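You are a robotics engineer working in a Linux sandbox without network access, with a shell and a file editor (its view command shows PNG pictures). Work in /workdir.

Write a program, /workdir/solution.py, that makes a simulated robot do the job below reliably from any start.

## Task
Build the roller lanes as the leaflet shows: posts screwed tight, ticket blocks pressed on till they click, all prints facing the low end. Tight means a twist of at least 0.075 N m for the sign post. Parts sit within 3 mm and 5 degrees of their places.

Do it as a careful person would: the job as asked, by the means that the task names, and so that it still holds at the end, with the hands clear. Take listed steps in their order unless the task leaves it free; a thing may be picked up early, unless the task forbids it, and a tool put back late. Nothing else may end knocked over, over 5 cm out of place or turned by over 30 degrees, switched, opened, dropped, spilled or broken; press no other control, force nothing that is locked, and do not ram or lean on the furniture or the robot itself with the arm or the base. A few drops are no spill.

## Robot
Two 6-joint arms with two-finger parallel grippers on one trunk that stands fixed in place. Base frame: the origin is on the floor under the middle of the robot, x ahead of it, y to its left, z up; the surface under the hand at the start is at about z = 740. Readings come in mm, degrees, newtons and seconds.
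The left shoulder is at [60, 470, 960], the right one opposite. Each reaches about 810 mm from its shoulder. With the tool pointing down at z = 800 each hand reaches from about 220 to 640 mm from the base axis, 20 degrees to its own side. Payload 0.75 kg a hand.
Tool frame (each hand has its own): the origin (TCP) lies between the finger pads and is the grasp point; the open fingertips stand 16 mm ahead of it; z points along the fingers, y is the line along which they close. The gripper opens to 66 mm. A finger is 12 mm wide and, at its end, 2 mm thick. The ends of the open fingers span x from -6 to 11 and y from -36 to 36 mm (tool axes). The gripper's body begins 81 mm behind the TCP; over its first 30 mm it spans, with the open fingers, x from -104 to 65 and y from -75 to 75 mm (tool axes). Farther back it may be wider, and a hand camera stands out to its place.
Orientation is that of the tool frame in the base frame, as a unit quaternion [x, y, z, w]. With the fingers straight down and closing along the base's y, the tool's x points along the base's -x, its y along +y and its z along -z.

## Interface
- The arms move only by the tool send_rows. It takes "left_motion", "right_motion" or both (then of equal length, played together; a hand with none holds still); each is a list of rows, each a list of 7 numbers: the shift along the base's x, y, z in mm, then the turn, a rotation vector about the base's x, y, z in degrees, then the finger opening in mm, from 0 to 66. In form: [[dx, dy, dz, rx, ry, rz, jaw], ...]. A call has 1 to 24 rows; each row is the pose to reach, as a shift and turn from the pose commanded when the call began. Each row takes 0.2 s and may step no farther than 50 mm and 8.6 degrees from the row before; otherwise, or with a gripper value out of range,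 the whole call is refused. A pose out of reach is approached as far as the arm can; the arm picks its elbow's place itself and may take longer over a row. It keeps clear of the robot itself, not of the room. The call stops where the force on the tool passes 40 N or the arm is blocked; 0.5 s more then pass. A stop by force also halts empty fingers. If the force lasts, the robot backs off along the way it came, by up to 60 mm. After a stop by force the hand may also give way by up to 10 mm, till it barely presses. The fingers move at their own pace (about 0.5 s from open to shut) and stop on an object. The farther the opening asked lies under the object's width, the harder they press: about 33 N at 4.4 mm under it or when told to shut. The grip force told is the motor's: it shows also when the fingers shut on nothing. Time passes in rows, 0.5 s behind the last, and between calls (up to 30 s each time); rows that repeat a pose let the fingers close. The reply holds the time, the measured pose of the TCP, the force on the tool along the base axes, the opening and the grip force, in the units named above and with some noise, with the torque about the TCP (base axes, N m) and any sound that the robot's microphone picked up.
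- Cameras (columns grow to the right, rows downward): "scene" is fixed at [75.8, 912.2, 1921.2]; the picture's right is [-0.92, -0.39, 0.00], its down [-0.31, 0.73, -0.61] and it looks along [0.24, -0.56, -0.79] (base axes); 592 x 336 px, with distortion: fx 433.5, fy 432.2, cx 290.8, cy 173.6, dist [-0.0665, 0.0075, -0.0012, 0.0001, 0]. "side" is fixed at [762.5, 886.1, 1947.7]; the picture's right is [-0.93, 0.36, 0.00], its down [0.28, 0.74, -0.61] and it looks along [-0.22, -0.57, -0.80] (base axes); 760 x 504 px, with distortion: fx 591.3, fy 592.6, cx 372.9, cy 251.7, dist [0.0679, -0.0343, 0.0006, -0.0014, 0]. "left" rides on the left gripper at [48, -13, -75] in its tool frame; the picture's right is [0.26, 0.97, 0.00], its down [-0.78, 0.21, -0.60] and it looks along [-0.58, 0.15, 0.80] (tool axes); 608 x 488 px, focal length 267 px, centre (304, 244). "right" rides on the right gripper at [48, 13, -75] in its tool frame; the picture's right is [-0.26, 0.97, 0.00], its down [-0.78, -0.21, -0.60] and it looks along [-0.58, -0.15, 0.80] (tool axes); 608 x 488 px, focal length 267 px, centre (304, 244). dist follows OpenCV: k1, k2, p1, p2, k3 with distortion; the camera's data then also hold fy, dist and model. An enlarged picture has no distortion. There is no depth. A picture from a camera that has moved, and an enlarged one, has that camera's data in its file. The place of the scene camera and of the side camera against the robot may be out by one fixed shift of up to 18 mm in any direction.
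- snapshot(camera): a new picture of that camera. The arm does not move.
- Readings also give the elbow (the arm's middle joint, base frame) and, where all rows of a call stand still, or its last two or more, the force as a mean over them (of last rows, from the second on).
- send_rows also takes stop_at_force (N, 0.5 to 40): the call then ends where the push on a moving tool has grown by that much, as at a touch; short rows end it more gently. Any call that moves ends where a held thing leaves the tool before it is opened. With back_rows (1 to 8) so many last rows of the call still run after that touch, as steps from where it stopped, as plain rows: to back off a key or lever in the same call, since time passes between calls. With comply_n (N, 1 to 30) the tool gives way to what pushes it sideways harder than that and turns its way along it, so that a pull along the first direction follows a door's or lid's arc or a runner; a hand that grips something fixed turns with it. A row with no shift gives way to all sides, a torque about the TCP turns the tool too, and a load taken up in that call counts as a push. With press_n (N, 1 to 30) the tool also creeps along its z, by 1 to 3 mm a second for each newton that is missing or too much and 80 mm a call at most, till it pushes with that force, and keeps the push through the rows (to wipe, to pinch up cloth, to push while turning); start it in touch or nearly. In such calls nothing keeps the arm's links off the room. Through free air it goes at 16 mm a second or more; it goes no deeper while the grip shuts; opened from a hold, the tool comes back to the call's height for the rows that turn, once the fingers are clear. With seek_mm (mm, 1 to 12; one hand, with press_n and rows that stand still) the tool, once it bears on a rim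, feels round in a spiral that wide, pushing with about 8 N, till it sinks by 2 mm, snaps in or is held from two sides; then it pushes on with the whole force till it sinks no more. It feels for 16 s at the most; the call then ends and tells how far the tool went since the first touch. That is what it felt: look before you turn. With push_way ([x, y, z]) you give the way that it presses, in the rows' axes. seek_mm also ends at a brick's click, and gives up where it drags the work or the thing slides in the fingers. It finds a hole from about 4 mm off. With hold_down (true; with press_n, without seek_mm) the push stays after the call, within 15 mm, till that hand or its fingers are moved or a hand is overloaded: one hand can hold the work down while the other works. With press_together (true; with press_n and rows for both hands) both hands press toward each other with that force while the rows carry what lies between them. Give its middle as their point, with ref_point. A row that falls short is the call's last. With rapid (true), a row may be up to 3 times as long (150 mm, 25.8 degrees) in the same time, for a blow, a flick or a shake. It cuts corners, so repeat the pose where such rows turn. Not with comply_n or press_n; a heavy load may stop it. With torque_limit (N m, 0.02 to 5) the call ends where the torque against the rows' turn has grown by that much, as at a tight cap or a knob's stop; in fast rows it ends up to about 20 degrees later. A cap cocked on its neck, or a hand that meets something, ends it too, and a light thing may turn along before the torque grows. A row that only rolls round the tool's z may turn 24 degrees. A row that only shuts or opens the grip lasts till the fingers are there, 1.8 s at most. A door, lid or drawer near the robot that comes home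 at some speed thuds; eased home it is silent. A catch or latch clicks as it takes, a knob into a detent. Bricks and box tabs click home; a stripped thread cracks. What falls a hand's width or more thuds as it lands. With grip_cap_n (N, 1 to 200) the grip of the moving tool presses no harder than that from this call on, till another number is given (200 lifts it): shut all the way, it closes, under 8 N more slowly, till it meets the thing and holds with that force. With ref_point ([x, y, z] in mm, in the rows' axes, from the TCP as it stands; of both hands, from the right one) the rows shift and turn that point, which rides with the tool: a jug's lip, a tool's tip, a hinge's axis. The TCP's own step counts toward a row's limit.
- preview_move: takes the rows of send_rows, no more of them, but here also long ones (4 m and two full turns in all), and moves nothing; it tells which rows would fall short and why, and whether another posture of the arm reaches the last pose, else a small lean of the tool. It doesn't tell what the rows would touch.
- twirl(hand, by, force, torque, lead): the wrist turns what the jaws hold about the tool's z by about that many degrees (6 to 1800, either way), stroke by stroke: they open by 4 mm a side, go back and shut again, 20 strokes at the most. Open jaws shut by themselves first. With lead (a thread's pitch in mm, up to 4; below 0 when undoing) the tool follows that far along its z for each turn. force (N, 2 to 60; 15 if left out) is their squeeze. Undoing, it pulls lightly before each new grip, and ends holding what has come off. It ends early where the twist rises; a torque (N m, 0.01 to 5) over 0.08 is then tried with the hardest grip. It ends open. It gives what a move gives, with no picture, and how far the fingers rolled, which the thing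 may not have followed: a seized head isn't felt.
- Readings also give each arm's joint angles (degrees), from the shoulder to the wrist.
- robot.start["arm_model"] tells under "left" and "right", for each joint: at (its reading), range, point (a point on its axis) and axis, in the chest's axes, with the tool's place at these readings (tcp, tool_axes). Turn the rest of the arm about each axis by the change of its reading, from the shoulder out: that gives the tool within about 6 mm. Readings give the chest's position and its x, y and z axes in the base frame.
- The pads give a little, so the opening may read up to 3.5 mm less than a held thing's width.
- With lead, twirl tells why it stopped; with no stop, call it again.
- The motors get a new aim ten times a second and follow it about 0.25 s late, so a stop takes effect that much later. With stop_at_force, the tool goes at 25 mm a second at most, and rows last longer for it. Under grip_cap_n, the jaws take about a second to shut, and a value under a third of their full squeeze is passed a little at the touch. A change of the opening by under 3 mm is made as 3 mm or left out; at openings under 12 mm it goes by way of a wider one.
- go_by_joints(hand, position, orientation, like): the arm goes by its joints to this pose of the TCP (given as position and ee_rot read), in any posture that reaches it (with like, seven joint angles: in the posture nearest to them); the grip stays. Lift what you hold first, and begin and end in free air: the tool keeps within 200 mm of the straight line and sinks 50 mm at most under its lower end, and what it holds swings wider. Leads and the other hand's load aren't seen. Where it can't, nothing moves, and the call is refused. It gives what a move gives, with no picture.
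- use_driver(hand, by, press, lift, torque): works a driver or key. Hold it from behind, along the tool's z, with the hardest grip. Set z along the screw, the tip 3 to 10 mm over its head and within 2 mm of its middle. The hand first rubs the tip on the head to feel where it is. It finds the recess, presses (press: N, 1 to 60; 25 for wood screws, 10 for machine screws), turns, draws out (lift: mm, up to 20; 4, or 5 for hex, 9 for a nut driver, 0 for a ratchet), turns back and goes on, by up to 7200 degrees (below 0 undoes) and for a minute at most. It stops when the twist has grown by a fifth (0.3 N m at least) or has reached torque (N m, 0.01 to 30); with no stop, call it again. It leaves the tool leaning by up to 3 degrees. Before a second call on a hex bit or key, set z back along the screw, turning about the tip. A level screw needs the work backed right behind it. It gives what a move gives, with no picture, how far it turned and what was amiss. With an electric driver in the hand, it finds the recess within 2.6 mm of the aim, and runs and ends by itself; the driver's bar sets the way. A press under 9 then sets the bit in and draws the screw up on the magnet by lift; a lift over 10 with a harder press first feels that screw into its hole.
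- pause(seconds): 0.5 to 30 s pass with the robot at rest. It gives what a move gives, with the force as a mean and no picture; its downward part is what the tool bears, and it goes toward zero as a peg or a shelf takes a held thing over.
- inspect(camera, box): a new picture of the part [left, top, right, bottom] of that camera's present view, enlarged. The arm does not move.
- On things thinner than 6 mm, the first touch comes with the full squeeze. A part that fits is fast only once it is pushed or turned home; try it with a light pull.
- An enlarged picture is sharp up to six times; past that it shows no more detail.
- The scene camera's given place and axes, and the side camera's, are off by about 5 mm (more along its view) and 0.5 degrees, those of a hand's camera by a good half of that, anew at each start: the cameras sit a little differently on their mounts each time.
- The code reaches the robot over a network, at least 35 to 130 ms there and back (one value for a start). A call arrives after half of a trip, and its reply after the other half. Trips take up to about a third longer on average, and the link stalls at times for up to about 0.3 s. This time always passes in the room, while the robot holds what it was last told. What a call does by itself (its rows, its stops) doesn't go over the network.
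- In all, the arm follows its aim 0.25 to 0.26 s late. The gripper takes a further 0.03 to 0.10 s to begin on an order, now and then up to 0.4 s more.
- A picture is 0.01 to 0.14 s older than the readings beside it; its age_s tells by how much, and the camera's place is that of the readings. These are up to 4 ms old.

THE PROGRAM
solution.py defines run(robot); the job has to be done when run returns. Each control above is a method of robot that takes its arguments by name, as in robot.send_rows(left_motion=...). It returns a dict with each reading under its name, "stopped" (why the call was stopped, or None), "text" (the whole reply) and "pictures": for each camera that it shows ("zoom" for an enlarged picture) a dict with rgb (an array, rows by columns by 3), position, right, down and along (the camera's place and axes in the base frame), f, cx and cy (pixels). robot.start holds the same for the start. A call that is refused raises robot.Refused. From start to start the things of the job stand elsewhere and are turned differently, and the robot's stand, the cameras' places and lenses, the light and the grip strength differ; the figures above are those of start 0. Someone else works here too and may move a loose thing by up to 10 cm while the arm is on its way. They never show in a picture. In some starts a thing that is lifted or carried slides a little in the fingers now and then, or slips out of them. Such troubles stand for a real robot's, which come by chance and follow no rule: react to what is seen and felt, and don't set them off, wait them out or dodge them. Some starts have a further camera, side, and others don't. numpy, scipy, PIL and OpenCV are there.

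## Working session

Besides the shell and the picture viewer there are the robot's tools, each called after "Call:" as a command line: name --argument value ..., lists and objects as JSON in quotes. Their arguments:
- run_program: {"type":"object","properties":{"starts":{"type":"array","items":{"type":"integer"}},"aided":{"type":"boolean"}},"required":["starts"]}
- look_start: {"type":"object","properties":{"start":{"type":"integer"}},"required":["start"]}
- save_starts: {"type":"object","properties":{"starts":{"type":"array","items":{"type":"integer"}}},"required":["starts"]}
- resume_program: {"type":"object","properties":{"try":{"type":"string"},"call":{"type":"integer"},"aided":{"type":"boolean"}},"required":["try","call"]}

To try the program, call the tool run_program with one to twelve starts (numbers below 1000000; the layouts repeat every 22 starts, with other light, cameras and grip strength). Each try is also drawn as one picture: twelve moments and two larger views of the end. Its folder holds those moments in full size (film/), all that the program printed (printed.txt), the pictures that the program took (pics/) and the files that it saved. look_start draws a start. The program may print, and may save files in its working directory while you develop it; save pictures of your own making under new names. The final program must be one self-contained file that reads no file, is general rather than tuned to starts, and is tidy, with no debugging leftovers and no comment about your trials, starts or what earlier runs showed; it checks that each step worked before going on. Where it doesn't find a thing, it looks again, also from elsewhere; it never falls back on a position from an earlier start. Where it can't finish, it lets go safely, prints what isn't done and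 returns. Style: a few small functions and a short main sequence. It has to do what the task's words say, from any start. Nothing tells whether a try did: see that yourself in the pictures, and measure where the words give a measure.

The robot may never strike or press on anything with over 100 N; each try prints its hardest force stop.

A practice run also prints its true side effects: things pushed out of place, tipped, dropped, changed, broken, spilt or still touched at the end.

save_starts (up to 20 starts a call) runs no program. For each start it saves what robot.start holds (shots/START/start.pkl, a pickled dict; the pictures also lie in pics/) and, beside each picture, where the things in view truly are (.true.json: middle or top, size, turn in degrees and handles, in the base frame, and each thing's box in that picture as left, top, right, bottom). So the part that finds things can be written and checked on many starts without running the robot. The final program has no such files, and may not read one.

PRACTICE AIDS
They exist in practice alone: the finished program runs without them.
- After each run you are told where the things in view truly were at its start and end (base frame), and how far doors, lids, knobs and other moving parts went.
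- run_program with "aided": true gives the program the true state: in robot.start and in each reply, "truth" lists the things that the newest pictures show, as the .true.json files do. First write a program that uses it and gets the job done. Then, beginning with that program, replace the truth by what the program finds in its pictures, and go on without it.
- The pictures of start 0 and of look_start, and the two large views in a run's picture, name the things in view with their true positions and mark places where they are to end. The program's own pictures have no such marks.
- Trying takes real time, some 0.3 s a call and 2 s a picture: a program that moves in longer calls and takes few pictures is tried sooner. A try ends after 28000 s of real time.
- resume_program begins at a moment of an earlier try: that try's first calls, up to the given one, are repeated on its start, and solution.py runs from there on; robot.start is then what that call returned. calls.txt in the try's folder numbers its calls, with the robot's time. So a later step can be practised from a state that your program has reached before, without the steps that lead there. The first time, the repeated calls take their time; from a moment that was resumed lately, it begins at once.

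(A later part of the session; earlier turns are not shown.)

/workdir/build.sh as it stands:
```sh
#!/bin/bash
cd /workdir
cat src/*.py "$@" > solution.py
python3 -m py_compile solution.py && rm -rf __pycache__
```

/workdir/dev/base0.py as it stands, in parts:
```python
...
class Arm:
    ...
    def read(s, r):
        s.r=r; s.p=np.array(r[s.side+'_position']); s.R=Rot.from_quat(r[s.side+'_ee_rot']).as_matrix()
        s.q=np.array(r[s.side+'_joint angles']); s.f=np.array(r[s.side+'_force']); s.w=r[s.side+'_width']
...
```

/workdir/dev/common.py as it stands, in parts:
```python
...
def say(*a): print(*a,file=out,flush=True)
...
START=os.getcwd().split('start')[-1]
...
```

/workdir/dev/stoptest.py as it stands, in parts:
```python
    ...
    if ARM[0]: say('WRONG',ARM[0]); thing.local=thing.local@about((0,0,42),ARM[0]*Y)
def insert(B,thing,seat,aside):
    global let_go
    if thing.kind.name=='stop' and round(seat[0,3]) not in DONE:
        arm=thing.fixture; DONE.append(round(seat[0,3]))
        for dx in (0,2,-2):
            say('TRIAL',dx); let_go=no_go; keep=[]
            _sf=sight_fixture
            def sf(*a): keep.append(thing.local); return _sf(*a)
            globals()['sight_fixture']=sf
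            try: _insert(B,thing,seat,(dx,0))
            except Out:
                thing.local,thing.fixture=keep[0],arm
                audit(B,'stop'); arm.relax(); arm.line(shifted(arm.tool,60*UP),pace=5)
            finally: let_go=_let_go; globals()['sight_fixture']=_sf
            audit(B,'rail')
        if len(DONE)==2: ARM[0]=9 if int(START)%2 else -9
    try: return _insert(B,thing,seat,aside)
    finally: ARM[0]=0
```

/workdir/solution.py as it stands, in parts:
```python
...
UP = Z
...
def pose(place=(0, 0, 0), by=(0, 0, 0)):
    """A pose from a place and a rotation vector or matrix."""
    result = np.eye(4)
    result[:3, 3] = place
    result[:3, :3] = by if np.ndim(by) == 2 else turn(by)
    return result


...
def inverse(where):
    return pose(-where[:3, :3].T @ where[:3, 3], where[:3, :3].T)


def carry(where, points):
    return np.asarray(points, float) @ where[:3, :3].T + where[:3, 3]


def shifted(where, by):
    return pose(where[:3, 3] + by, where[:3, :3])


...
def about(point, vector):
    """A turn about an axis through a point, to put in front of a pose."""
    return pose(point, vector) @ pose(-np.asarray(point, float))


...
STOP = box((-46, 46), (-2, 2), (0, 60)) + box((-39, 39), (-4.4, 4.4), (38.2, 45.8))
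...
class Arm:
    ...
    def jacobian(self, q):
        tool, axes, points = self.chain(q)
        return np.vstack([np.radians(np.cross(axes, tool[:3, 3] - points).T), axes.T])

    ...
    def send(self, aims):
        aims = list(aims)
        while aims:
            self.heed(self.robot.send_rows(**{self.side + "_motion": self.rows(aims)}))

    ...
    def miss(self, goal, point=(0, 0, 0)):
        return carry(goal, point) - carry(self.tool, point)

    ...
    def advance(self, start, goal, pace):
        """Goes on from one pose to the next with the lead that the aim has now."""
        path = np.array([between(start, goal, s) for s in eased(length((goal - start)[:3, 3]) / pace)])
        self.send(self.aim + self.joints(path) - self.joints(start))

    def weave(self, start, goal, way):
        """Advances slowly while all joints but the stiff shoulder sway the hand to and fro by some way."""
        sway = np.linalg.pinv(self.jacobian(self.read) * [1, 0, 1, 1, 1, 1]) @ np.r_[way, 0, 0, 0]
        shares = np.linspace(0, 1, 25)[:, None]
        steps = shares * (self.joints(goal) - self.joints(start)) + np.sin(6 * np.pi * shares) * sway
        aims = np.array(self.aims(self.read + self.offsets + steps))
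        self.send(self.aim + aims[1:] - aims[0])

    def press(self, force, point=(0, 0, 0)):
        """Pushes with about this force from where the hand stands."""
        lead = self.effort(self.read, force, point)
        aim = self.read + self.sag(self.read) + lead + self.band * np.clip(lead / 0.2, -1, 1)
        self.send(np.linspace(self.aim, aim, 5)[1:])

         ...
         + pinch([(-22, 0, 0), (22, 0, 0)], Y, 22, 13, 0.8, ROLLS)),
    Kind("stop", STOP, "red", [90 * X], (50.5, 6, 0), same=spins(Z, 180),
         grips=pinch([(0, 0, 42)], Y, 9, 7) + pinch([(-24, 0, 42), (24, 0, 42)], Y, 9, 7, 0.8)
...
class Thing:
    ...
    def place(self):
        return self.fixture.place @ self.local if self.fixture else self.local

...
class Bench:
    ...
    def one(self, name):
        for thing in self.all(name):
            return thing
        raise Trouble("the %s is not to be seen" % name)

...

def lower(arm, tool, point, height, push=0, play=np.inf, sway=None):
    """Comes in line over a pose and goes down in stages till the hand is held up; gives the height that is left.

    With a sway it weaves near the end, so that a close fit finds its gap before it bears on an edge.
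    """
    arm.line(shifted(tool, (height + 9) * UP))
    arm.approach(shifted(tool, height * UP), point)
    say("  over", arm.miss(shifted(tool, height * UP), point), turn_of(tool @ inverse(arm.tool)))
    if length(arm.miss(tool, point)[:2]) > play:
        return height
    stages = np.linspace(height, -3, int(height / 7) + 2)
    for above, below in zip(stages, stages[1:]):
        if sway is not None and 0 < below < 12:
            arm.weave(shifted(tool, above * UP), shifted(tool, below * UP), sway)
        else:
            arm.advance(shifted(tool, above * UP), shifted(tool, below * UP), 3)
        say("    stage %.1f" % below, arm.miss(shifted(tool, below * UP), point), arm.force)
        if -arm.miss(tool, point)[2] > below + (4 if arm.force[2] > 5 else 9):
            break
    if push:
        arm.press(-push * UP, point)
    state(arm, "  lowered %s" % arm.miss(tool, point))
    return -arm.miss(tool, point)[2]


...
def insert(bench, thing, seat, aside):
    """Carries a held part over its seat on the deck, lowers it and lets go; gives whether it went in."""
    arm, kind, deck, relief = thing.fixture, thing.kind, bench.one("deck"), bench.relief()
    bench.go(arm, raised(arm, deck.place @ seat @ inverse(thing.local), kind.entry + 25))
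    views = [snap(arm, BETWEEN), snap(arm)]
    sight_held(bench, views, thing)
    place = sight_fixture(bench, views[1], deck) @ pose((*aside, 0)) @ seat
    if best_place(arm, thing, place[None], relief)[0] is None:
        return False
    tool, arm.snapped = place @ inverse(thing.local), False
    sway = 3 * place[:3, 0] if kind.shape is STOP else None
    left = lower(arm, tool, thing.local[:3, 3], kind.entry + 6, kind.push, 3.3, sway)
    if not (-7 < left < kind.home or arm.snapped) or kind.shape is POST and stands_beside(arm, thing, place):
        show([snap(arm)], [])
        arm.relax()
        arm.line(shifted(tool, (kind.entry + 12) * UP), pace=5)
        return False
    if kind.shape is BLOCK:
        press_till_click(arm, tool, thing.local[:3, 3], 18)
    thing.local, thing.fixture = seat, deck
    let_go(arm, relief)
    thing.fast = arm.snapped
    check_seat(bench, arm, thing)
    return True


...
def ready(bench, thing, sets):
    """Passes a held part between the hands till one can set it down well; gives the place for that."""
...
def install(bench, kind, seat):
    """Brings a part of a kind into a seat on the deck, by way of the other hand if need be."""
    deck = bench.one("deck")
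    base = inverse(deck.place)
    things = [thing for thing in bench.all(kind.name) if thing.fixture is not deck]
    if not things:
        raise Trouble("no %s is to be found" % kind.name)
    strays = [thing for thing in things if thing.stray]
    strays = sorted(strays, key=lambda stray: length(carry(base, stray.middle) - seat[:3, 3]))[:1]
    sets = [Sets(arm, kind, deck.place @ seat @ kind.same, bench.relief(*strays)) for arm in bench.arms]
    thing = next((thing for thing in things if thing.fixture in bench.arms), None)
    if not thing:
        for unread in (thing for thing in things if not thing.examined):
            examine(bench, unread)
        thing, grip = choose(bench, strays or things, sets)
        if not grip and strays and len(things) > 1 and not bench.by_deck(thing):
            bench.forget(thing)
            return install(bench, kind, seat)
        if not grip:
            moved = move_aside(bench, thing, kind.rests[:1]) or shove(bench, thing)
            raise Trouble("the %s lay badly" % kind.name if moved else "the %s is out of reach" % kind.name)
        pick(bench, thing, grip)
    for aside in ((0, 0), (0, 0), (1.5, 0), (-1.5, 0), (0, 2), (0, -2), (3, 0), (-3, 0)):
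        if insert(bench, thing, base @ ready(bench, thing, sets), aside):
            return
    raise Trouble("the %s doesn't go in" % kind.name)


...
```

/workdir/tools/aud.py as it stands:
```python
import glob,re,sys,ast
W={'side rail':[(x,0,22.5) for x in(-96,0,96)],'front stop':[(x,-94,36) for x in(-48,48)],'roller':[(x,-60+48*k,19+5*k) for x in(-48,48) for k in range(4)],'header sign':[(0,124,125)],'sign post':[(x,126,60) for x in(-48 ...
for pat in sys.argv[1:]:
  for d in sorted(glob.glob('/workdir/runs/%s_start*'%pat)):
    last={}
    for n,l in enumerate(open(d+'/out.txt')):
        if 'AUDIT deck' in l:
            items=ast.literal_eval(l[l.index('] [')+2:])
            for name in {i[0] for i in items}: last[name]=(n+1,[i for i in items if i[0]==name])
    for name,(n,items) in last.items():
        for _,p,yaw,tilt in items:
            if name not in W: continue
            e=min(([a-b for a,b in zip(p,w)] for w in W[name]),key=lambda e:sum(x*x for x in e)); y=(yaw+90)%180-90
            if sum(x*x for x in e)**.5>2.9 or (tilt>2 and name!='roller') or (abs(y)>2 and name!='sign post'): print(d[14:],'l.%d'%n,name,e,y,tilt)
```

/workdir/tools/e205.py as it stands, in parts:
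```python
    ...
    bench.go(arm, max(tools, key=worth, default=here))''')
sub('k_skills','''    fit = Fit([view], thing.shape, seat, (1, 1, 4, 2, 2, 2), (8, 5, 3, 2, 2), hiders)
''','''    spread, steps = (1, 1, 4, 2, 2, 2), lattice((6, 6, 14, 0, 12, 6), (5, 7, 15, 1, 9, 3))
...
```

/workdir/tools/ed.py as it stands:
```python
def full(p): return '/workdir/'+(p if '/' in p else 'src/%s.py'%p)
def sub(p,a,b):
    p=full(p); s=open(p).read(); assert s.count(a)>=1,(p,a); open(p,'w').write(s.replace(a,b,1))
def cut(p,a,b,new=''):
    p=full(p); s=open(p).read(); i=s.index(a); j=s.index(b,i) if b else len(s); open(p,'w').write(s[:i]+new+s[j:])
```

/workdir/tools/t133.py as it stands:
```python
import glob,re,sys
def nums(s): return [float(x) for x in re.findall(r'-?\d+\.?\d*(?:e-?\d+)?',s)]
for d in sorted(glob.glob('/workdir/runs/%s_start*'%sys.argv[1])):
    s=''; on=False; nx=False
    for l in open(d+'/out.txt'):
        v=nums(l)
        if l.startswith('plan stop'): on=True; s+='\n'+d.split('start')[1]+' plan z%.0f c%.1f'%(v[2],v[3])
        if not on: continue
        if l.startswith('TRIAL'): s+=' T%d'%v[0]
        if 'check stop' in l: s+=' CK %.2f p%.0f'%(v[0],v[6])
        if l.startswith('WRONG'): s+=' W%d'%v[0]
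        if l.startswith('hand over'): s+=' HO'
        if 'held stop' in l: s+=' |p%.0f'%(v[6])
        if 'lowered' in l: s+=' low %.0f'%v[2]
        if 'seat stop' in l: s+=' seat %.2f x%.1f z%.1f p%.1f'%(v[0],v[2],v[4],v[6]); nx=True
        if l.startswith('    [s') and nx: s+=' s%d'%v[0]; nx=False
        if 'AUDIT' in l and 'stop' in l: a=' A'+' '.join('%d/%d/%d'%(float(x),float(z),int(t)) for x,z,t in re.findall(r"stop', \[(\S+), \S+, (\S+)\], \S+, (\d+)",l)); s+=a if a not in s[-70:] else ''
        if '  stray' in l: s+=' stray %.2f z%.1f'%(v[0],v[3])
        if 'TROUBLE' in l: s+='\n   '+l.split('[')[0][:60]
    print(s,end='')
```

Call:
run_program --starts '[110,111,120,121,124,126,127,129]' --aided true

```text
start 110: the program ran to its end; ended at 1091 s after 599 calls; force stops 0; side effects: none; picture: runs/047_start110/film.png
truly, at the start (base frame, mm): lane deck middle [496.0, 57.0, 756.0], turned 3.0 degrees; side rail middle [378.0, -150.0, 778.0], turned -82.0 degrees; side rail middle [384.0, -200.0, 778.0], turned -82.0 degrees; side rail middle [391.0, -249.0, 778.0], turned -82.0 degrees; roller middle [449.0, 361.0, 758.0], turned 100.0 degrees; roller middle [371.0, 379.0, 757.0], turned -94.0 degrees; roller middle [292.0, 271.0, 754.0], turned -159.0 degrees; roller middle [558.0, 278.0, 751.0], turned -99.0 degrees; roller middle [315.0, 132.0, 751.0], turned 27.0 degrees; roller middle [303.0, 34.0, 751.0], turned -51.0 degrees; roller middle [485.0, 506.0, 751.0], turned 159.0 degrees; roller middle [498.0, 278.0, 757.0], turned -90.0 degrees; front stop middle [318.0, -345.0, 774.0], turned -82.0 degrees; front stop middle [368.0, -338.0, 774.0], turned -82.0 degrees; header sign middle [720.0, -166.0, 765.0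], turned 127.0 degrees; sign post middle [439.0, -304.0, 815.0], turned -82.0 degrees
truly, at the end (base frame, mm): lane deck middle [468.0, 58.0, 756.0], turned 3.0 degrees; side rail middle [564.0, 63.0, 784.0], turned 3.0 degrees; side rail middle [372.0, 53.0, 784.0], turned 3.0 degrees; side rail middle [468.0, 58.0, 784.0], turned 3.0 degrees; roller middle [449.0, 361.0, 758.0], turned 100.0 degrees; roller middle [371.0, 379.0, 757.0], turned -94.0 degrees; roller middle [292.0, 271.0, 754.0], turned -159.0 degrees; roller middle [558.0, 278.0, 751.0], turned -99.0 degrees; roller middle [465.0, 604.0, 751.0], turned -153.0 degrees; roller middle [406.0, 665.0, 751.0], turned 175.0 degrees; roller middle [485.0, 506.0, 751.0], turned 159.0 degrees; roller middle [498.0, 278.0, 757.0], turned -90.0 degrees; front stop middle [522.0, -34.0, 797.0], turned 3.0 degrees; front stop middle [426.0, -38.0, 797.0], turned 3.0 degrees; header sign middle [720.0, -166.0, 765.0], turned 127.0 degrees; sign post middle [439.0, -303.0, 815.0], turned -82.0 degrees
DONE 0

start 111: the program ran to its end; ended at 1260 s after 679 calls; force stops 0; side effects: none; picture: runs/047_start111/film.png
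truly, at the start (base frame, mm): lane deck middle [420.0, -153.0, 756.0], turned 91.0 degrees; side rail middle [501.0, -361.0, 778.0], turned -110.0 degrees; side rail middle [484.0, -408.0, 778.0], turned -110.0 degrees; side rail middle [467.0, -455.0, 778.0], turned -110.0 degrees; roller middle [273.0, 90.0, 751.0], turned -88.0 degrees; roller middle [587.0, 121.0, 751.0], turned -64.0 degrees; roller middle [516.0, 252.0, 757.0], turned 95.0 degrees; roller middle [378.0, -6.0, 751.0], turned -2.0 degrees; roller middle [324.0, 295.0, 754.0], turned 82.0 degrees; roller middle [388.0, 148.0, 757.0], turned -54.0 degrees; roller middle [388.0, 299.0, 754.0], turned 76.0 degrees; roller middle [498.0, 78.0, 757.0], turned -90.0 degrees; front stop middle [358.0, -506.0, 774.0], turned -110.0 degrees; front stop middle [405.0, -523.0, 774.0], turned -110.0 degrees; header sign middle [655.0, -512.0, 765.0], turned -92.0 degrees; sign post middle [484.0, -525.0, 815.0], turned -110.0 degrees
truly, at the end (base frame, mm): lane deck middle [420.0, -153.0, 756.0], turned 91.0 degrees; side rail middle [418.0, -57.0, 784.0], turned 92.0 degrees; side rail middle [420.0, -153.0, 784.0], turned 91.0 degrees; side rail middle [422.0, -249.0, 784.0], turned 91.0 degrees; roller middle [273.0, 90.0, 751.0], turned -88.0 degrees; roller middle [587.0, 121.0, 751.0], turned -64.0 degrees; roller middle [516.0, 252.0, 757.0], turned 95.0 degrees; roller middle [378.0, -6.0, 751.0], turned -2.0 degrees; roller middle [324.0, 295.0, 754.0], turned 82.0 degrees; roller middle [388.0, 148.0, 757.0], turned -54.0 degrees; roller middle [388.0, 299.0, 754.0], turned 76.0 degrees; roller middle [498.0, 78.0, 757.0], turned -90.0 degrees; front stop middle [515.0, -200.0, 797.0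], turned 92.0 degrees; front stop middle [513.0, -101.0, 797.0], turned -89.0 degrees; header sign middle [655.0, -512.0, 765.0], turned -92.0 degrees; sign post middle [484.0, -525.0, 815.0], turned -110.0 degrees
DONE 1

start 120: the program ran to its end; ended at 1063 s after 602 calls; force stops 0; side effects: none; picture: runs/047_start120/film.png
truly, at the start (base frame, mm): lane deck middle [531.0, 40.0, 756.0], turned -86.0 degrees; side rail middle [440.0, -174.0, 778.0], turned -85.0 degrees; side rail middle [444.0, -224.0, 778.0], turned -85.0 degrees; side rail middle [448.0, -274.0, 778.0], turned -85.0 degrees; roller middle [324.0, 463.0, 751.0], turned 62.0 degrees; roller middle [411.0, 196.0, 751.0], turned -1.0 degrees; roller middle [496.0, 402.0, 757.0], turned -90.0 degrees; roller middle [400.0, 481.0, 755.0], turned -103.0 degrees; roller middle [581.0, 532.0, 751.0], turned -20.0 degrees; roller middle [323.0, 19.0, 751.0], turned -80.0 degrees; roller middle [624.0, 370.0, 751.0], turned 175.0 degrees; roller middle [548.0, 278.0, 757.0], turned -90.0 degrees; front stop middle [370.0, -366.0, 774.0], turned -85.0 degrees; front stop middle [420.0, -362.0, 774.0], turned -85.0 degrees; header sign middle [655.0, -403.0, 765.0], turned 90.0 degrees; sign post middle [493.0, -331.0, 815.0], turned -85.0 degrees
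truly, at the end (base frame, mm): lane deck middle [505.0, 52.0, 756.0], turned -87.0 degrees; side rail middle [505.0, 52.0, 784.0], turned -87.0 degrees; side rail middle [500.0, 148.0, 784.0], turned -87.0 degrees; side rail middle [510.0, -44.0, 784.0], turned -87.0 degrees; roller middle [324.0, 463.0, 751.0], turned 62.0 degrees; roller middle [462.0, 611.0, 751.0], turned -91.0 degrees; roller middle [496.0, 402.0, 757.0], turned -90.0 degrees; roller middle [400.0, 481.0, 755.0], turned -103.0 degrees; roller middle [581.0, 532.0, 751.0], turned -20.0 degrees; roller middle [379.0, 670.0, 751.0], turned 10.0 degrees; roller middle [624.0, 370.0, 751.0], turned 175.0 degrees; roller middle [548.0, 278.0, 757.0], turned -90.0 degrees; front stop middle [414.0, -2.0, 797.0], turned 93.0 degrees; front stop middle [409.0, 96.0, 797.0], turned 93.0 degrees; header sign middle [655.0, -403.0, 765.0], turned 90.0 degrees; sign post middle [493.0, -330.0, 815.0], turned -85.0 degrees
DONE 1

start 121: the program ran to its end; ended at 1236 s after 692 calls; force stops 0; side effects: none; picture: runs/047_start121/film.png
truly, at the start (base frame, mm): lane deck middle [520.0, 101.0, 756.0], turned -1.0 degrees; side rail middle [522.0, -103.0, 778.0], turned -103.0 degrees; side rail middle [511.0, -152.0, 778.0], turned -103.0 degrees; side rail middle [499.0, -200.0, 778.0], turned -103.0 degrees; roller middle [339.0, 515.0, 754.0], turned 170.0 degrees; roller middle [320.0, 372.0, 751.0], turned 95.0 degrees; roller middle [482.0, 552.0, 751.0], turned -19.0 degrees; roller middle [548.0, 452.0, 757.0], turned -90.0 degrees; roller middle [360.0, 144.0, 751.0], turned 84.0 degrees; roller middle [444.0, 328.0, 757.0], turned -90.0 degrees; roller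 middle [637.0, 549.0, 751.0], turned 154.0 degrees; roller middle [667.0, 279.0, 751.0], turned -94.0 degrees; front stop middle [397.0, -264.0, 774.0], turned -103.0 degrees; front stop middle [446.0, -275.0, 774.0], turned -103.0 degrees; header sign middle [326.0, -271.0, 765.0], turned -93.0 degrees; sign post middle [524.0, -268.0, 815.0], turned -103.0 degrees
truly, at the end (base frame, mm): lane deck middle [457.0, 100.0, 756.0], turned -2.0 degrees; side rail middle [360.0, 103.0, 784.0], turned -2.0 degrees; side rail middle [553.0, 97.0, 784.0], turned -2.0 degrees; side rail middle [457.0, 100.0, 784.0], turned -2.0 degrees; roller middle [339.0, 515.0, 754.0], turned 170.0 degrees; roller middle [320.0, 372.0, 751.0], turned 95.0 degrees; roller middle [482.0, 552.0, 751.0], turned -19.0 degrees; roller middle [548.0, 452.0, 757.0], turned -90.0 degrees; roller middle [447.0, 648.0, 751.0], turned -168.0 degrees; roller middle [444.0, 328.0, 757.0], turned -90.0 degrees; roller middle [637.0, 549.0, 751.0], turned 154.0 degrees; roller middle [667.0, 279.0, 751.0], turned -94.0 degrees; front stop middle [503.0, 4.0, 797.0], turned -1.0 degrees; front stop middle [407.0, 8.0, 797.0], turned -2.0 degrees; header sign middle [326.0, -271.0, 765.0], turned -93.0 degrees; sign post middle [525.0, -268.0, 815.0], turned -103.0 degrees
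DONE 1

start 124: the program ran to its end; ended at 1286 s after 683 calls; force stops 0; side effects: none; picture: runs/047_start124/film.png
truly, at the start (base frame, mm): lane deck middle [466.0, 0.0, 756.0], turned -96.0 degrees; side rail middle [392.0, -221.0, 778.0], turned -63.0 degrees; side rail middle [415.0, -266.0, 778.0], turned -63.0 degrees; side rail middle [438.0, -310.0, 778.0], turned -63.0 degrees; roller middle [328.0, 395.0, 757.0], turned -94.0 degrees; roller middle [399.0, 336.0, 757.0], turned -89.0 degrees; roller middle [277.0, 187.0, 751.0], turned -120.0 degrees; roller middle [536.0, 284.0, 756.0], turned 22.0 degrees; roller middle [642.0, 371.0, 751.0], turned 9.0 degrees; roller middle [401.0, 212.0, 757.0], turned -89.0 degrees; roller middle [453.0, 213.0, 757.0], turned -89.0 degrees; roller middle [505.0, 214.0, 757.0], turned -89.0 degrees; front stop middle [401.0, -425.0, 774.0], turned -63.0 degrees; front stop middle [445.0, -402.0, 774.0], turned -63.0 degrees; header sign middle [685.0, -115.0, 765.0], turned -110.0 degrees; sign post middle [501.0, -346.0, 815.0], turned -63.0 degrees
truly, at the end (base frame, mm): lane deck middle [466.0, 0.0, 756.0], turned -96.0 degrees; side rail middle [455.0, -95.0, 784.0], turned -96.0 degrees; side rail middle [476.0, 96.0, 784.0], turned -96.0 degrees; side rail middle [465.0, 1.0, 784.0], turned -96.0 degrees; roller middle [328.0, 395.0, 757.0], turned -94.0 degrees; roller middle [399.0, 336.0, 757.0], turned -89.0 degrees; roller middle [277.0, 187.0, 751.0], turned -120.0 degrees; roller middle [536.0, 284.0, 756.0], turned 22.0 degrees; roller middle [642.0, 371.0, 751.0], turned 9.0 degrees; roller middle [401.0, 212.0, 757.0], turned -89.0 degrees; roller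 middle [453.0, 213.0, 757.0], turned -89.0 degrees; roller middle [505.0, 214.0, 757.0], turned -89.0 degrees; front stop middle [378.0, 59.0, 797.0], turned -96.0 degrees; front stop middle [367.0, -39.0, 797.0], turned 84.0 degrees; header sign middle [685.0, -115.0, 765.0], turned -110.0 degrees; sign post middle [500.0, -345.0, 815.0], turned -63.0 degrees
DONE 1

start 126: the program ran to its end; ended at 1324 s after 747 calls; force stops 0; side effects: none; picture: runs/047_start126/film.png
truly, at the start (base frame, mm): lane deck middle [530.0, -18.0, 756.0], turned -83.0 degrees; side rail middle [437.0, -191.0, 778.0], turned -92.0 degrees; side rail middle [435.0, -241.0, 778.0], turned -92.0 degrees; side rail middle [434.0, -291.0, 778.0], turned -92.0 degrees; roller middle [322.0, 393.0, 751.0], turned 89.0 degrees; roller middle [324.0, 204.0, 751.0], turned 175.0 degrees; roller middle [711.0, 307.0, 751.0], turned 150.0 degrees; roller middle [548.0, 352.0, 757.0], turned -90.0 degrees; roller middle [319.0, 59.0, 751.0], turned 99.0 degrees; roller middle [342.0, 266.0, 754.0], turned 25.0 degrees; roller middle [496.0, 228.0, 757.0], turned -90.0 degrees; roller middle [681.0, 163.0, 751.0], turned -166.0 degrees; front stop middle [346.0, -373.0, 774.0], turned -92.0 degrees; front stop middle [396.0, -374.0, 774.0], turned -92.0 degrees; header sign middle [717.0, -335.0, 765.0], turned 145.0 degrees; sign post middle [472.0, -352.0, 815.0], turned -92.0 degrees
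truly, at the end (base frame, mm): lane deck middle [445.0, 23.0, 756.0], turned -86.0 degrees; side rail middle [439.0, 119.0, 784.0], turned -86.0 degrees; side rail middle [446.0, 22.0, 784.0], turned -86.0 degrees; side rail middle [453.0, -73.0, 784.0], turned -86.0 degrees; roller middle [322.0, 393.0, 751.0], turned 89.0 degrees; roller middle [324.0, 204.0, 751.0], turned 175.0 degrees; roller middle [711.0, 307.0, 751.0], turned 150.0 degrees; roller middle [548.0, 352.0, 757.0], turned -90.0 degrees; roller middle [458.0, 611.0, 751.0], turned -125.0 degrees; roller middle [342.0, 266.0, 754.0], turned 25.0 degrees; roller middle [496.0, 228.0, 757.0], turned -90.0 degrees; roller middle [681.0, 163.0, 751.0], turned -166.0 degrees; front stop middle [356.0, -34.0, 797.0], turned 94.0 degrees; front stop middle [349.0, 64.0, 797.0], turned -86.0 degrees; header sign middle [717.0, -335.0, 765.0], turned 145.0 degrees; sign post middle [471.0, -352.0, 815.0], turned -92.0 degrees
DONE 1

start 127: the program ran to its end; ended at 1279 s after 648 calls; force stops 0; side effects: none; picture: runs/047_start127/film.png
truly, at the start (base frame, mm): lane deck middle [448.0, 117.0, 756.0], turned -93.0 degrees; side rail middle [473.0, -128.0, 778.0], turned -101.0 degrees; side rail middle [464.0, -177.0, 778.0], turned -101.0 degrees; side rail middle [454.0, -226.0, 778.0], turned -101.0 degrees; roller middle [322.0, 405.0, 751.0], turned -58.0 degrees; roller middle [351.0, 511.0, 755.0], turned -10.0 degrees; roller middle [522.0, 566.0, 751.0], turned -10.0 degrees; roller middle [677.0, 252.0, 751.0], turned 92.0 degrees; roller middle [652.0, 474.0, 751.0], turned 70.0 degrees; roller middle [444.0, 328.0, 757.0], turned -90.0 degrees; roller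 middle [496.0, 328.0, 757.0], turned -90.0 degrees; roller middle [548.0, 328.0, 757.0], turned -90.0 degrees; front stop middle [355.0, -293.0, 774.0], turned -101.0 degrees; front stop middle [404.0, -303.0, 774.0], turned -101.0 degrees; header sign middle [757.0, -298.0, 765.0], turned -71.0 degrees; sign post middle [482.0, -292.0, 815.0], turned -101.0 degrees
truly, at the end (base frame, mm): lane deck middle [448.0, 117.0, 756.0], turned -93.0 degrees; side rail middle [452.0, 214.0, 784.0], turned -93.0 degrees; side rail middle [447.0, 117.0, 784.0], turned -92.0 degrees; side rail middle [443.0, 21.0, 784.0], turned -93.0 degrees; roller middle [322.0, 405.0, 751.0], turned -58.0 degrees; roller middle [351.0, 511.0, 755.0], turned -10.0 degrees; roller middle [522.0, 566.0, 751.0], turned -10.0 degrees; roller middle [677.0, 252.0, 751.0], turned 92.0 degrees; roller middle [652.0, 474.0, 751.0], turned 70.0 degrees; roller middle [444.0, 328.0, 757.0], turned -90.0 degrees; roller middle [496.0, 328.0, 757.0], turned -90.0 degrees; roller middle [548.0, 328.0, 757.0], turned -90.0 degrees; front stop middle [356.0, 170.0, 797.0], turned -92.0 degrees; front stop middle [351.0, 74.0, 797.0], turned 87.0 degrees; header sign middle [757.0, -298.0, 765.0], turned -71.0 degrees; sign post middle [482.0, -292.0, 815.0], turned -101.0 degrees
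DONE 1

start 129: the program ran to its end; ended at 1148 s after 618 calls; force stops 0; side effects: none; picture: runs/047_start129/film.png
truly, at the start (base frame, mm): lane deck middle [489.0, -122.0, 756.0], turned -86.0 degrees; side rail middle [484.0, -292.0, 778.0], turned -88.0 degrees; side rail middle [486.0, -342.0, 778.0], turned -88.0 degrees; side rail middle [488.0, -392.0, 778.0], turned -88.0 degrees; roller middle [338.0, 300.0, 751.0], turned 91.0 degrees; roller middle [667.0, 213.0, 751.0], turned 176.0 degrees; roller middle [484.0, 319.0, 756.0], turned -116.0 degrees; roller middle [311.0, 268.0, 751.0], turned -98.0 degrees; roller middle [452.0, 12.0, 751.0], turned -155.0 degrees; roller middle [305.0, 113.0, 751.0], turned -57.0 degrees; roller middle [679.0, 141.0, 751.0], turned 153.0 degrees; roller middle [575.0, 314.0, 756.0], turned 36.0 degrees; front stop middle [406.0, -480.0, 774.0], turned -88.0 degrees; front stop middle [456.0, -478.0, 774.0], turned -88.0 degrees; header sign middle [569.0, -617.0, 765.0], turned 157.0 degrees; sign post middle [530.0, -450.0, 815.0], turned -88.0 degrees
truly, at the end (base frame, mm): lane deck middle [465.0, -127.0, 756.0], turned -88.0 degrees; side rail middle [462.0, -31.0, 784.0], turned -88.0 degrees; side rail middle [464.0, -127.0, 784.0], turned -88.0 degrees; side rail middle [468.0, -223.0, 784.0], turned -88.0 degrees; roller middle [338.0, 300.0, 751.0], turned 91.0 degrees; roller middle [667.0, 213.0, 751.0], turned 176.0 degrees; roller middle [484.0, 319.0, 756.0], turned -116.0 degrees; roller middle [311.0, 268.0, 751.0], turned -98.0 degrees; roller middle [452.0, 12.0, 751.0], turned -155.0 degrees; roller middle [305.0, 113.0, 751.0], turned -57.0 degrees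; roller middle [679.0, 141.0, 751.0], turned 153.0 degrees; roller middle [575.0, 314.0, 756.0], turned 36.0 degrees; front stop middle [372.0, -179.0, 797.0], turned -88.0 degrees; front stop middle [369.0, -84.0, 797.0], turned -88.0 degrees; header sign middle [569.0, -617.0, 765.0], turned 157.0 degrees; sign post middle [530.0, -450.0, 815.0], turned -88.0 degrees
DONE 2
```

```bash
cd /workdir/tools; python3 t133.py 047 | sed 's/ seat [0-9.]* x[-0-9.]* z[-0-9.]* p[-0-9.]*//g'; echo; python3 aud.py 047 | grep -v "front stop" | cut -c1-200; cp -r ../src ../bak/src_r47
```

```text
110 plan z774 c1.6 T0 |p-0 low -1 A48/36/0 T2 |p-1 low -2 A50/37/1 T-2 |p1 low -1 A49/36/0 |p-0 low -2 s36 CK 0.88 p0 A48/36/0
110 plan z774 c8.9 HO |p0 T0 |p0 T2 |p-0 T-2 |p0 |p-0 W-9 HO |p-6 HO |p0 |p1 low -8 |p11 low -36 |p0 low -2 s62 CK 0.92 p0 CK 0.91 p0 A49/36/0 -47/36/0
111 plan z774 c0.5 T0 |p-0 low -1 A-48/36/1 T2 |p0 low -9 T-2 |p9 low -5 A-50/41/15 |p-14 low -10 |p8 low -9 |p-8 low -2 s33 CK 0.84 p-0 A-46/36/0
111 plan z774 c7.3 HO |p-0 HO |p2 T0 |p3 low -9 T2 |p-8 low -2 A-49/36/0 49/36/1 T-2 |p1 low 2 A-52/34/5 45/34/5 |p-4 W9 low -41 |p-11 low -5 s53 CK 0.84 p-4 CK 0.88 p1
   TROUBLE the stop doesn't sit well  stray 0.92 z793.9
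111 plan z794 c0.5 |p0 low -10 |p7 low -8 |p-11 low -1 s68 CK 0.86 p0 CK 0.87 p-0 A-49/36/0 50/36/0
120 plan z774 c0.7 T0 |p2 low -3 A48/37/2 T2 |p-1 low -9 T-2 |p-7 low -2 A45/36/1 |p0 low -1 s38 CK 0.77 p-1 A46/36/0
120 plan z774 c7.3 HO |p-0 T0 |p0 low -16 T2 |p0 low -3 A47/36/0 -49/36/0 T-2 |p0 |p0 W-9 low -10 |p-9 low -2 s56 CK 0.80 p-0 CK 0.86 p0 A49/36/0 -49/36/0
121 plan z774 c2.3 T0 |p-0 low -1 A49/37/1 T2 |p1 low -6 A57/41/15 T-2 |p14 |p0 HO |p0 HO |p-0 |p1 low -2 s50 CK 0.93 p0 A48/36/0
121 plan z774 c4.5 T0 |p-1 low -15 T2 |p-0 low -13 T-2 |p-0 low 0 A49/36/0 -49/36/0 |p-1 W9 HO |p-9 HO |p0 |p-0 low -1 s70 CK 0.94 p0 CK 0.94 p0 A49/36/0 -47/36/0
124 plan z774 c0.9 T0 |p0 low -1 A-51/36/1 T2 |p0 low -2 A-50/36/1 T-2 |p1 low -9 |p10 low -0 s29 CK 0.91 p0 A-49/36/0
124 plan z774 c4.5 T0 |p-1 low -2 A-49/36/0 45/37/1 T2 |p1 low -2 A-49/36/0 47/36/0 T-2 |p-1 low -11 |p-4 W-9 low -2 s42 CK 0.92 p5 CK 0.85 p4
   TROUBLE the stop doesn't sit well  stray 0.95 z796.3 stray 0.94 z795.5
124 plan z796 c0.4 |p-0 low -9 |p-7 low -2 s55 CK 0.90 p0 A-49/36/0 51/34/5
124 plan z796 c0.9 |p0 low -3 s61 CK 0.90 p0 CK 0.90 p0 A-49/36/0 49/36/0
126 plan z774 c0.5 T0 |p-0 low -2 A51/36/0 T2 |p0 low -1 A54/36/2 T-2 |p-1 low -1 A46/36/1 |p1 low -1 s40 CK 0.93 p0 A48/36/0
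126 plan z774 c7.3 HO |p-0 T0 |p-0 low -15 T2 |p-2 low -2 A49/36/0 -47/36/0 T-2 |p-1 |p0 W-9 low -1 s55 CK 0.94 p0 CK 0.90 p4
   TROUBLE the stop doesn't sit well  stray 0.85 z794.9
126 plan z795 c0.4 |p0 low -1 s64 CK 0.94 p0 CK 0.87 p-0 A51/36/0 -48/36/0
127 plan z774 c3.3 T0 |p-0 low -2 A-50/38/1 T2 |p-1 low -3 A-49/39/0 T-2 |p1 low -12 |p-3 low -1 s31 CK 0.88 p0 A-46/36/0
127 plan z774 c4.7 T0 |p-1 low -2 A-49/36/0 47/37/2 T2 |p0 low -1 A-49/36/0 48/37/1 T-2 |p0 low -12 |p-1 W9 HO |p-10 HO |p-0 |p-1 low 0 s50 CK 0.88 p4 CK 0.90 p0
   TROUBLE the stop doesn't sit well  stray 0.74 z764.8 stray 0.78 z795.0
127 plan z795 c0.3 |p0 low -2 s60 CK 0.86 p-0 CK 0.85 p-0 A-48/36/0 48/36/0
129 plan z774 c0.4 T0 |p0 low -5 A51/40/14 T2 |p-12 low -1 A49/37/2 T-2 |p-0 low -1 A47/36/0 |p1 low -3 s29 CK 0.90 p0 A48/36/0
129 plan z774 c8.1 HO |p0 T0 |p0 low -23 T2 |p0 low -39 T-2 |p-0 low -17 |p-1 W9 low -3 s46 CK 0.89 p-0 CK 0.90 p-5
   TROUBLE the stop doesn't sit well  stray 0.92 z797.0
129 plan z797 c0.4 |p0 low -1 s55 CK 0.89 p0 CK 0.92 p0 A49/36/0 -46/36/0
```

```bash
cd /workdir/tools; python3 - <<'EOF'
from ed import *
cut('d_arm','    def weave','    def press(self','''    def sidestep(self, way):
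        """Goes a small way aside, by all joints but the stiff shoulder."""
        step = np.linalg.pinv(self.jacobian(self.read) * [1, 0, 1, 1, 1, 1]) @ np.r_[way, 0, 0, 0]
        aims = np.array(self.aims(self.read + self.offsets + np.linspace(0, step, 7)))
        self.send(self.aim + aims[1:] - aims[0])

''')
sub('k_skills','play=np.inf, sway=None)','play=np.inf, sidestep=None)')
sub('k_skills','''    With a sway it weaves near the end, so that a close fit finds its gap before it bears on an edge.
''','''    A sidestep is made two stages before the end.
''')
cut('k_skills','        if sway is not None','        say("    stage','''        arm.advance(shifted(tool, above * UP), shifted(tool, below * UP), 3)
        if sidestep is not None and below == stages[-3]:
            say("    before", arm.miss(shifted(tool, below * UP), point), arm.force)
            arm.sidestep(sidestep)
''')
sub('k_skills','''    sway = 3 * place[:3, 0] if kind.shape is STOP else None
    left = lower(arm, tool, thing.local[:3, 3], kind.entry + 6, kind.push, 3.3, sway)
''','''    sidestep = -7.5 * np.sign(seat[0, 3]) * deck.place[:3, 0] if kind.shape is STOP else None
    left = lower(arm, tool, thing.local[:3, 3], kind.entry + 6, kind.push, 3.3, sidestep)
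''')
sub('k_skills','@ pose((*aside, 0)) @ seat','@ aside @ seat')
sub('k_skills','''def insert(''','''def leaning(kind, seat):
    """How a part is set off from its seat to go in. A stop's bar fits closely, so its inner end dips in first."""
    outward = np.sign(seat[0, 3]) * (kind.shape is STOP)
    return pose(3 * outward * X) @ about(carry(seat, kind.pivot), -4.5 * outward * Y)


def insert(''')
sub('k_skills','''    deck = bench.one("deck")
    base = inverse(deck.place)
''','''    deck, lean = bench.one("deck"), leaning(kind, seat)
    base = inverse(deck.place @ lean)
''')
sub('k_skills','deck.place @ seat @ kind.same','deck.place @ lean @ seat @ kind.same')
sub('k_skills','ready(bench, thing, sets), aside)','ready(bench, thing, sets), pose((*aside, 0)) @ lean)')
sub('g_world','(50.5, 6, 0)','(54, 7, 0)')
sub('dev/stoptest.py','seat,(dx,0))','seat,pose((dx,0,0))@aside)')
sub('dev/stoptest.py',"        if len(DONE)==2: ARM[0]=9 if int(START)%2 else -9\n",'')
EOF
cd ..; python3 -c "
import numpy as np; h=60; print(np.linspace(h,-3,int(h/7)+2))"; grep -n "insert(" src/*.py; ./build.sh dev/common.py dev/stoptest.py; python3 -c "import ast;ast.parse(open('/workdir/solution.py').read())"
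```

```text
[60. 53. 46. 39. 32. 25. 18. 11.  4. -3.]
src/b_shapes.py:94:    sides = [np.insert(outline, 0, x, axis=1) for x in (-half, half)]
src/j_bench.py:260:        views.insert(0, wider_view(bench, views[0], shape, fixture.place))
src/k_skills.py:129:def insert(bench, thing, seat, aside):
src/k_skills.py:319:        if insert(bench, thing, base @ ready(bench, thing, sets), pose((*aside, 0)) @ lean):
```

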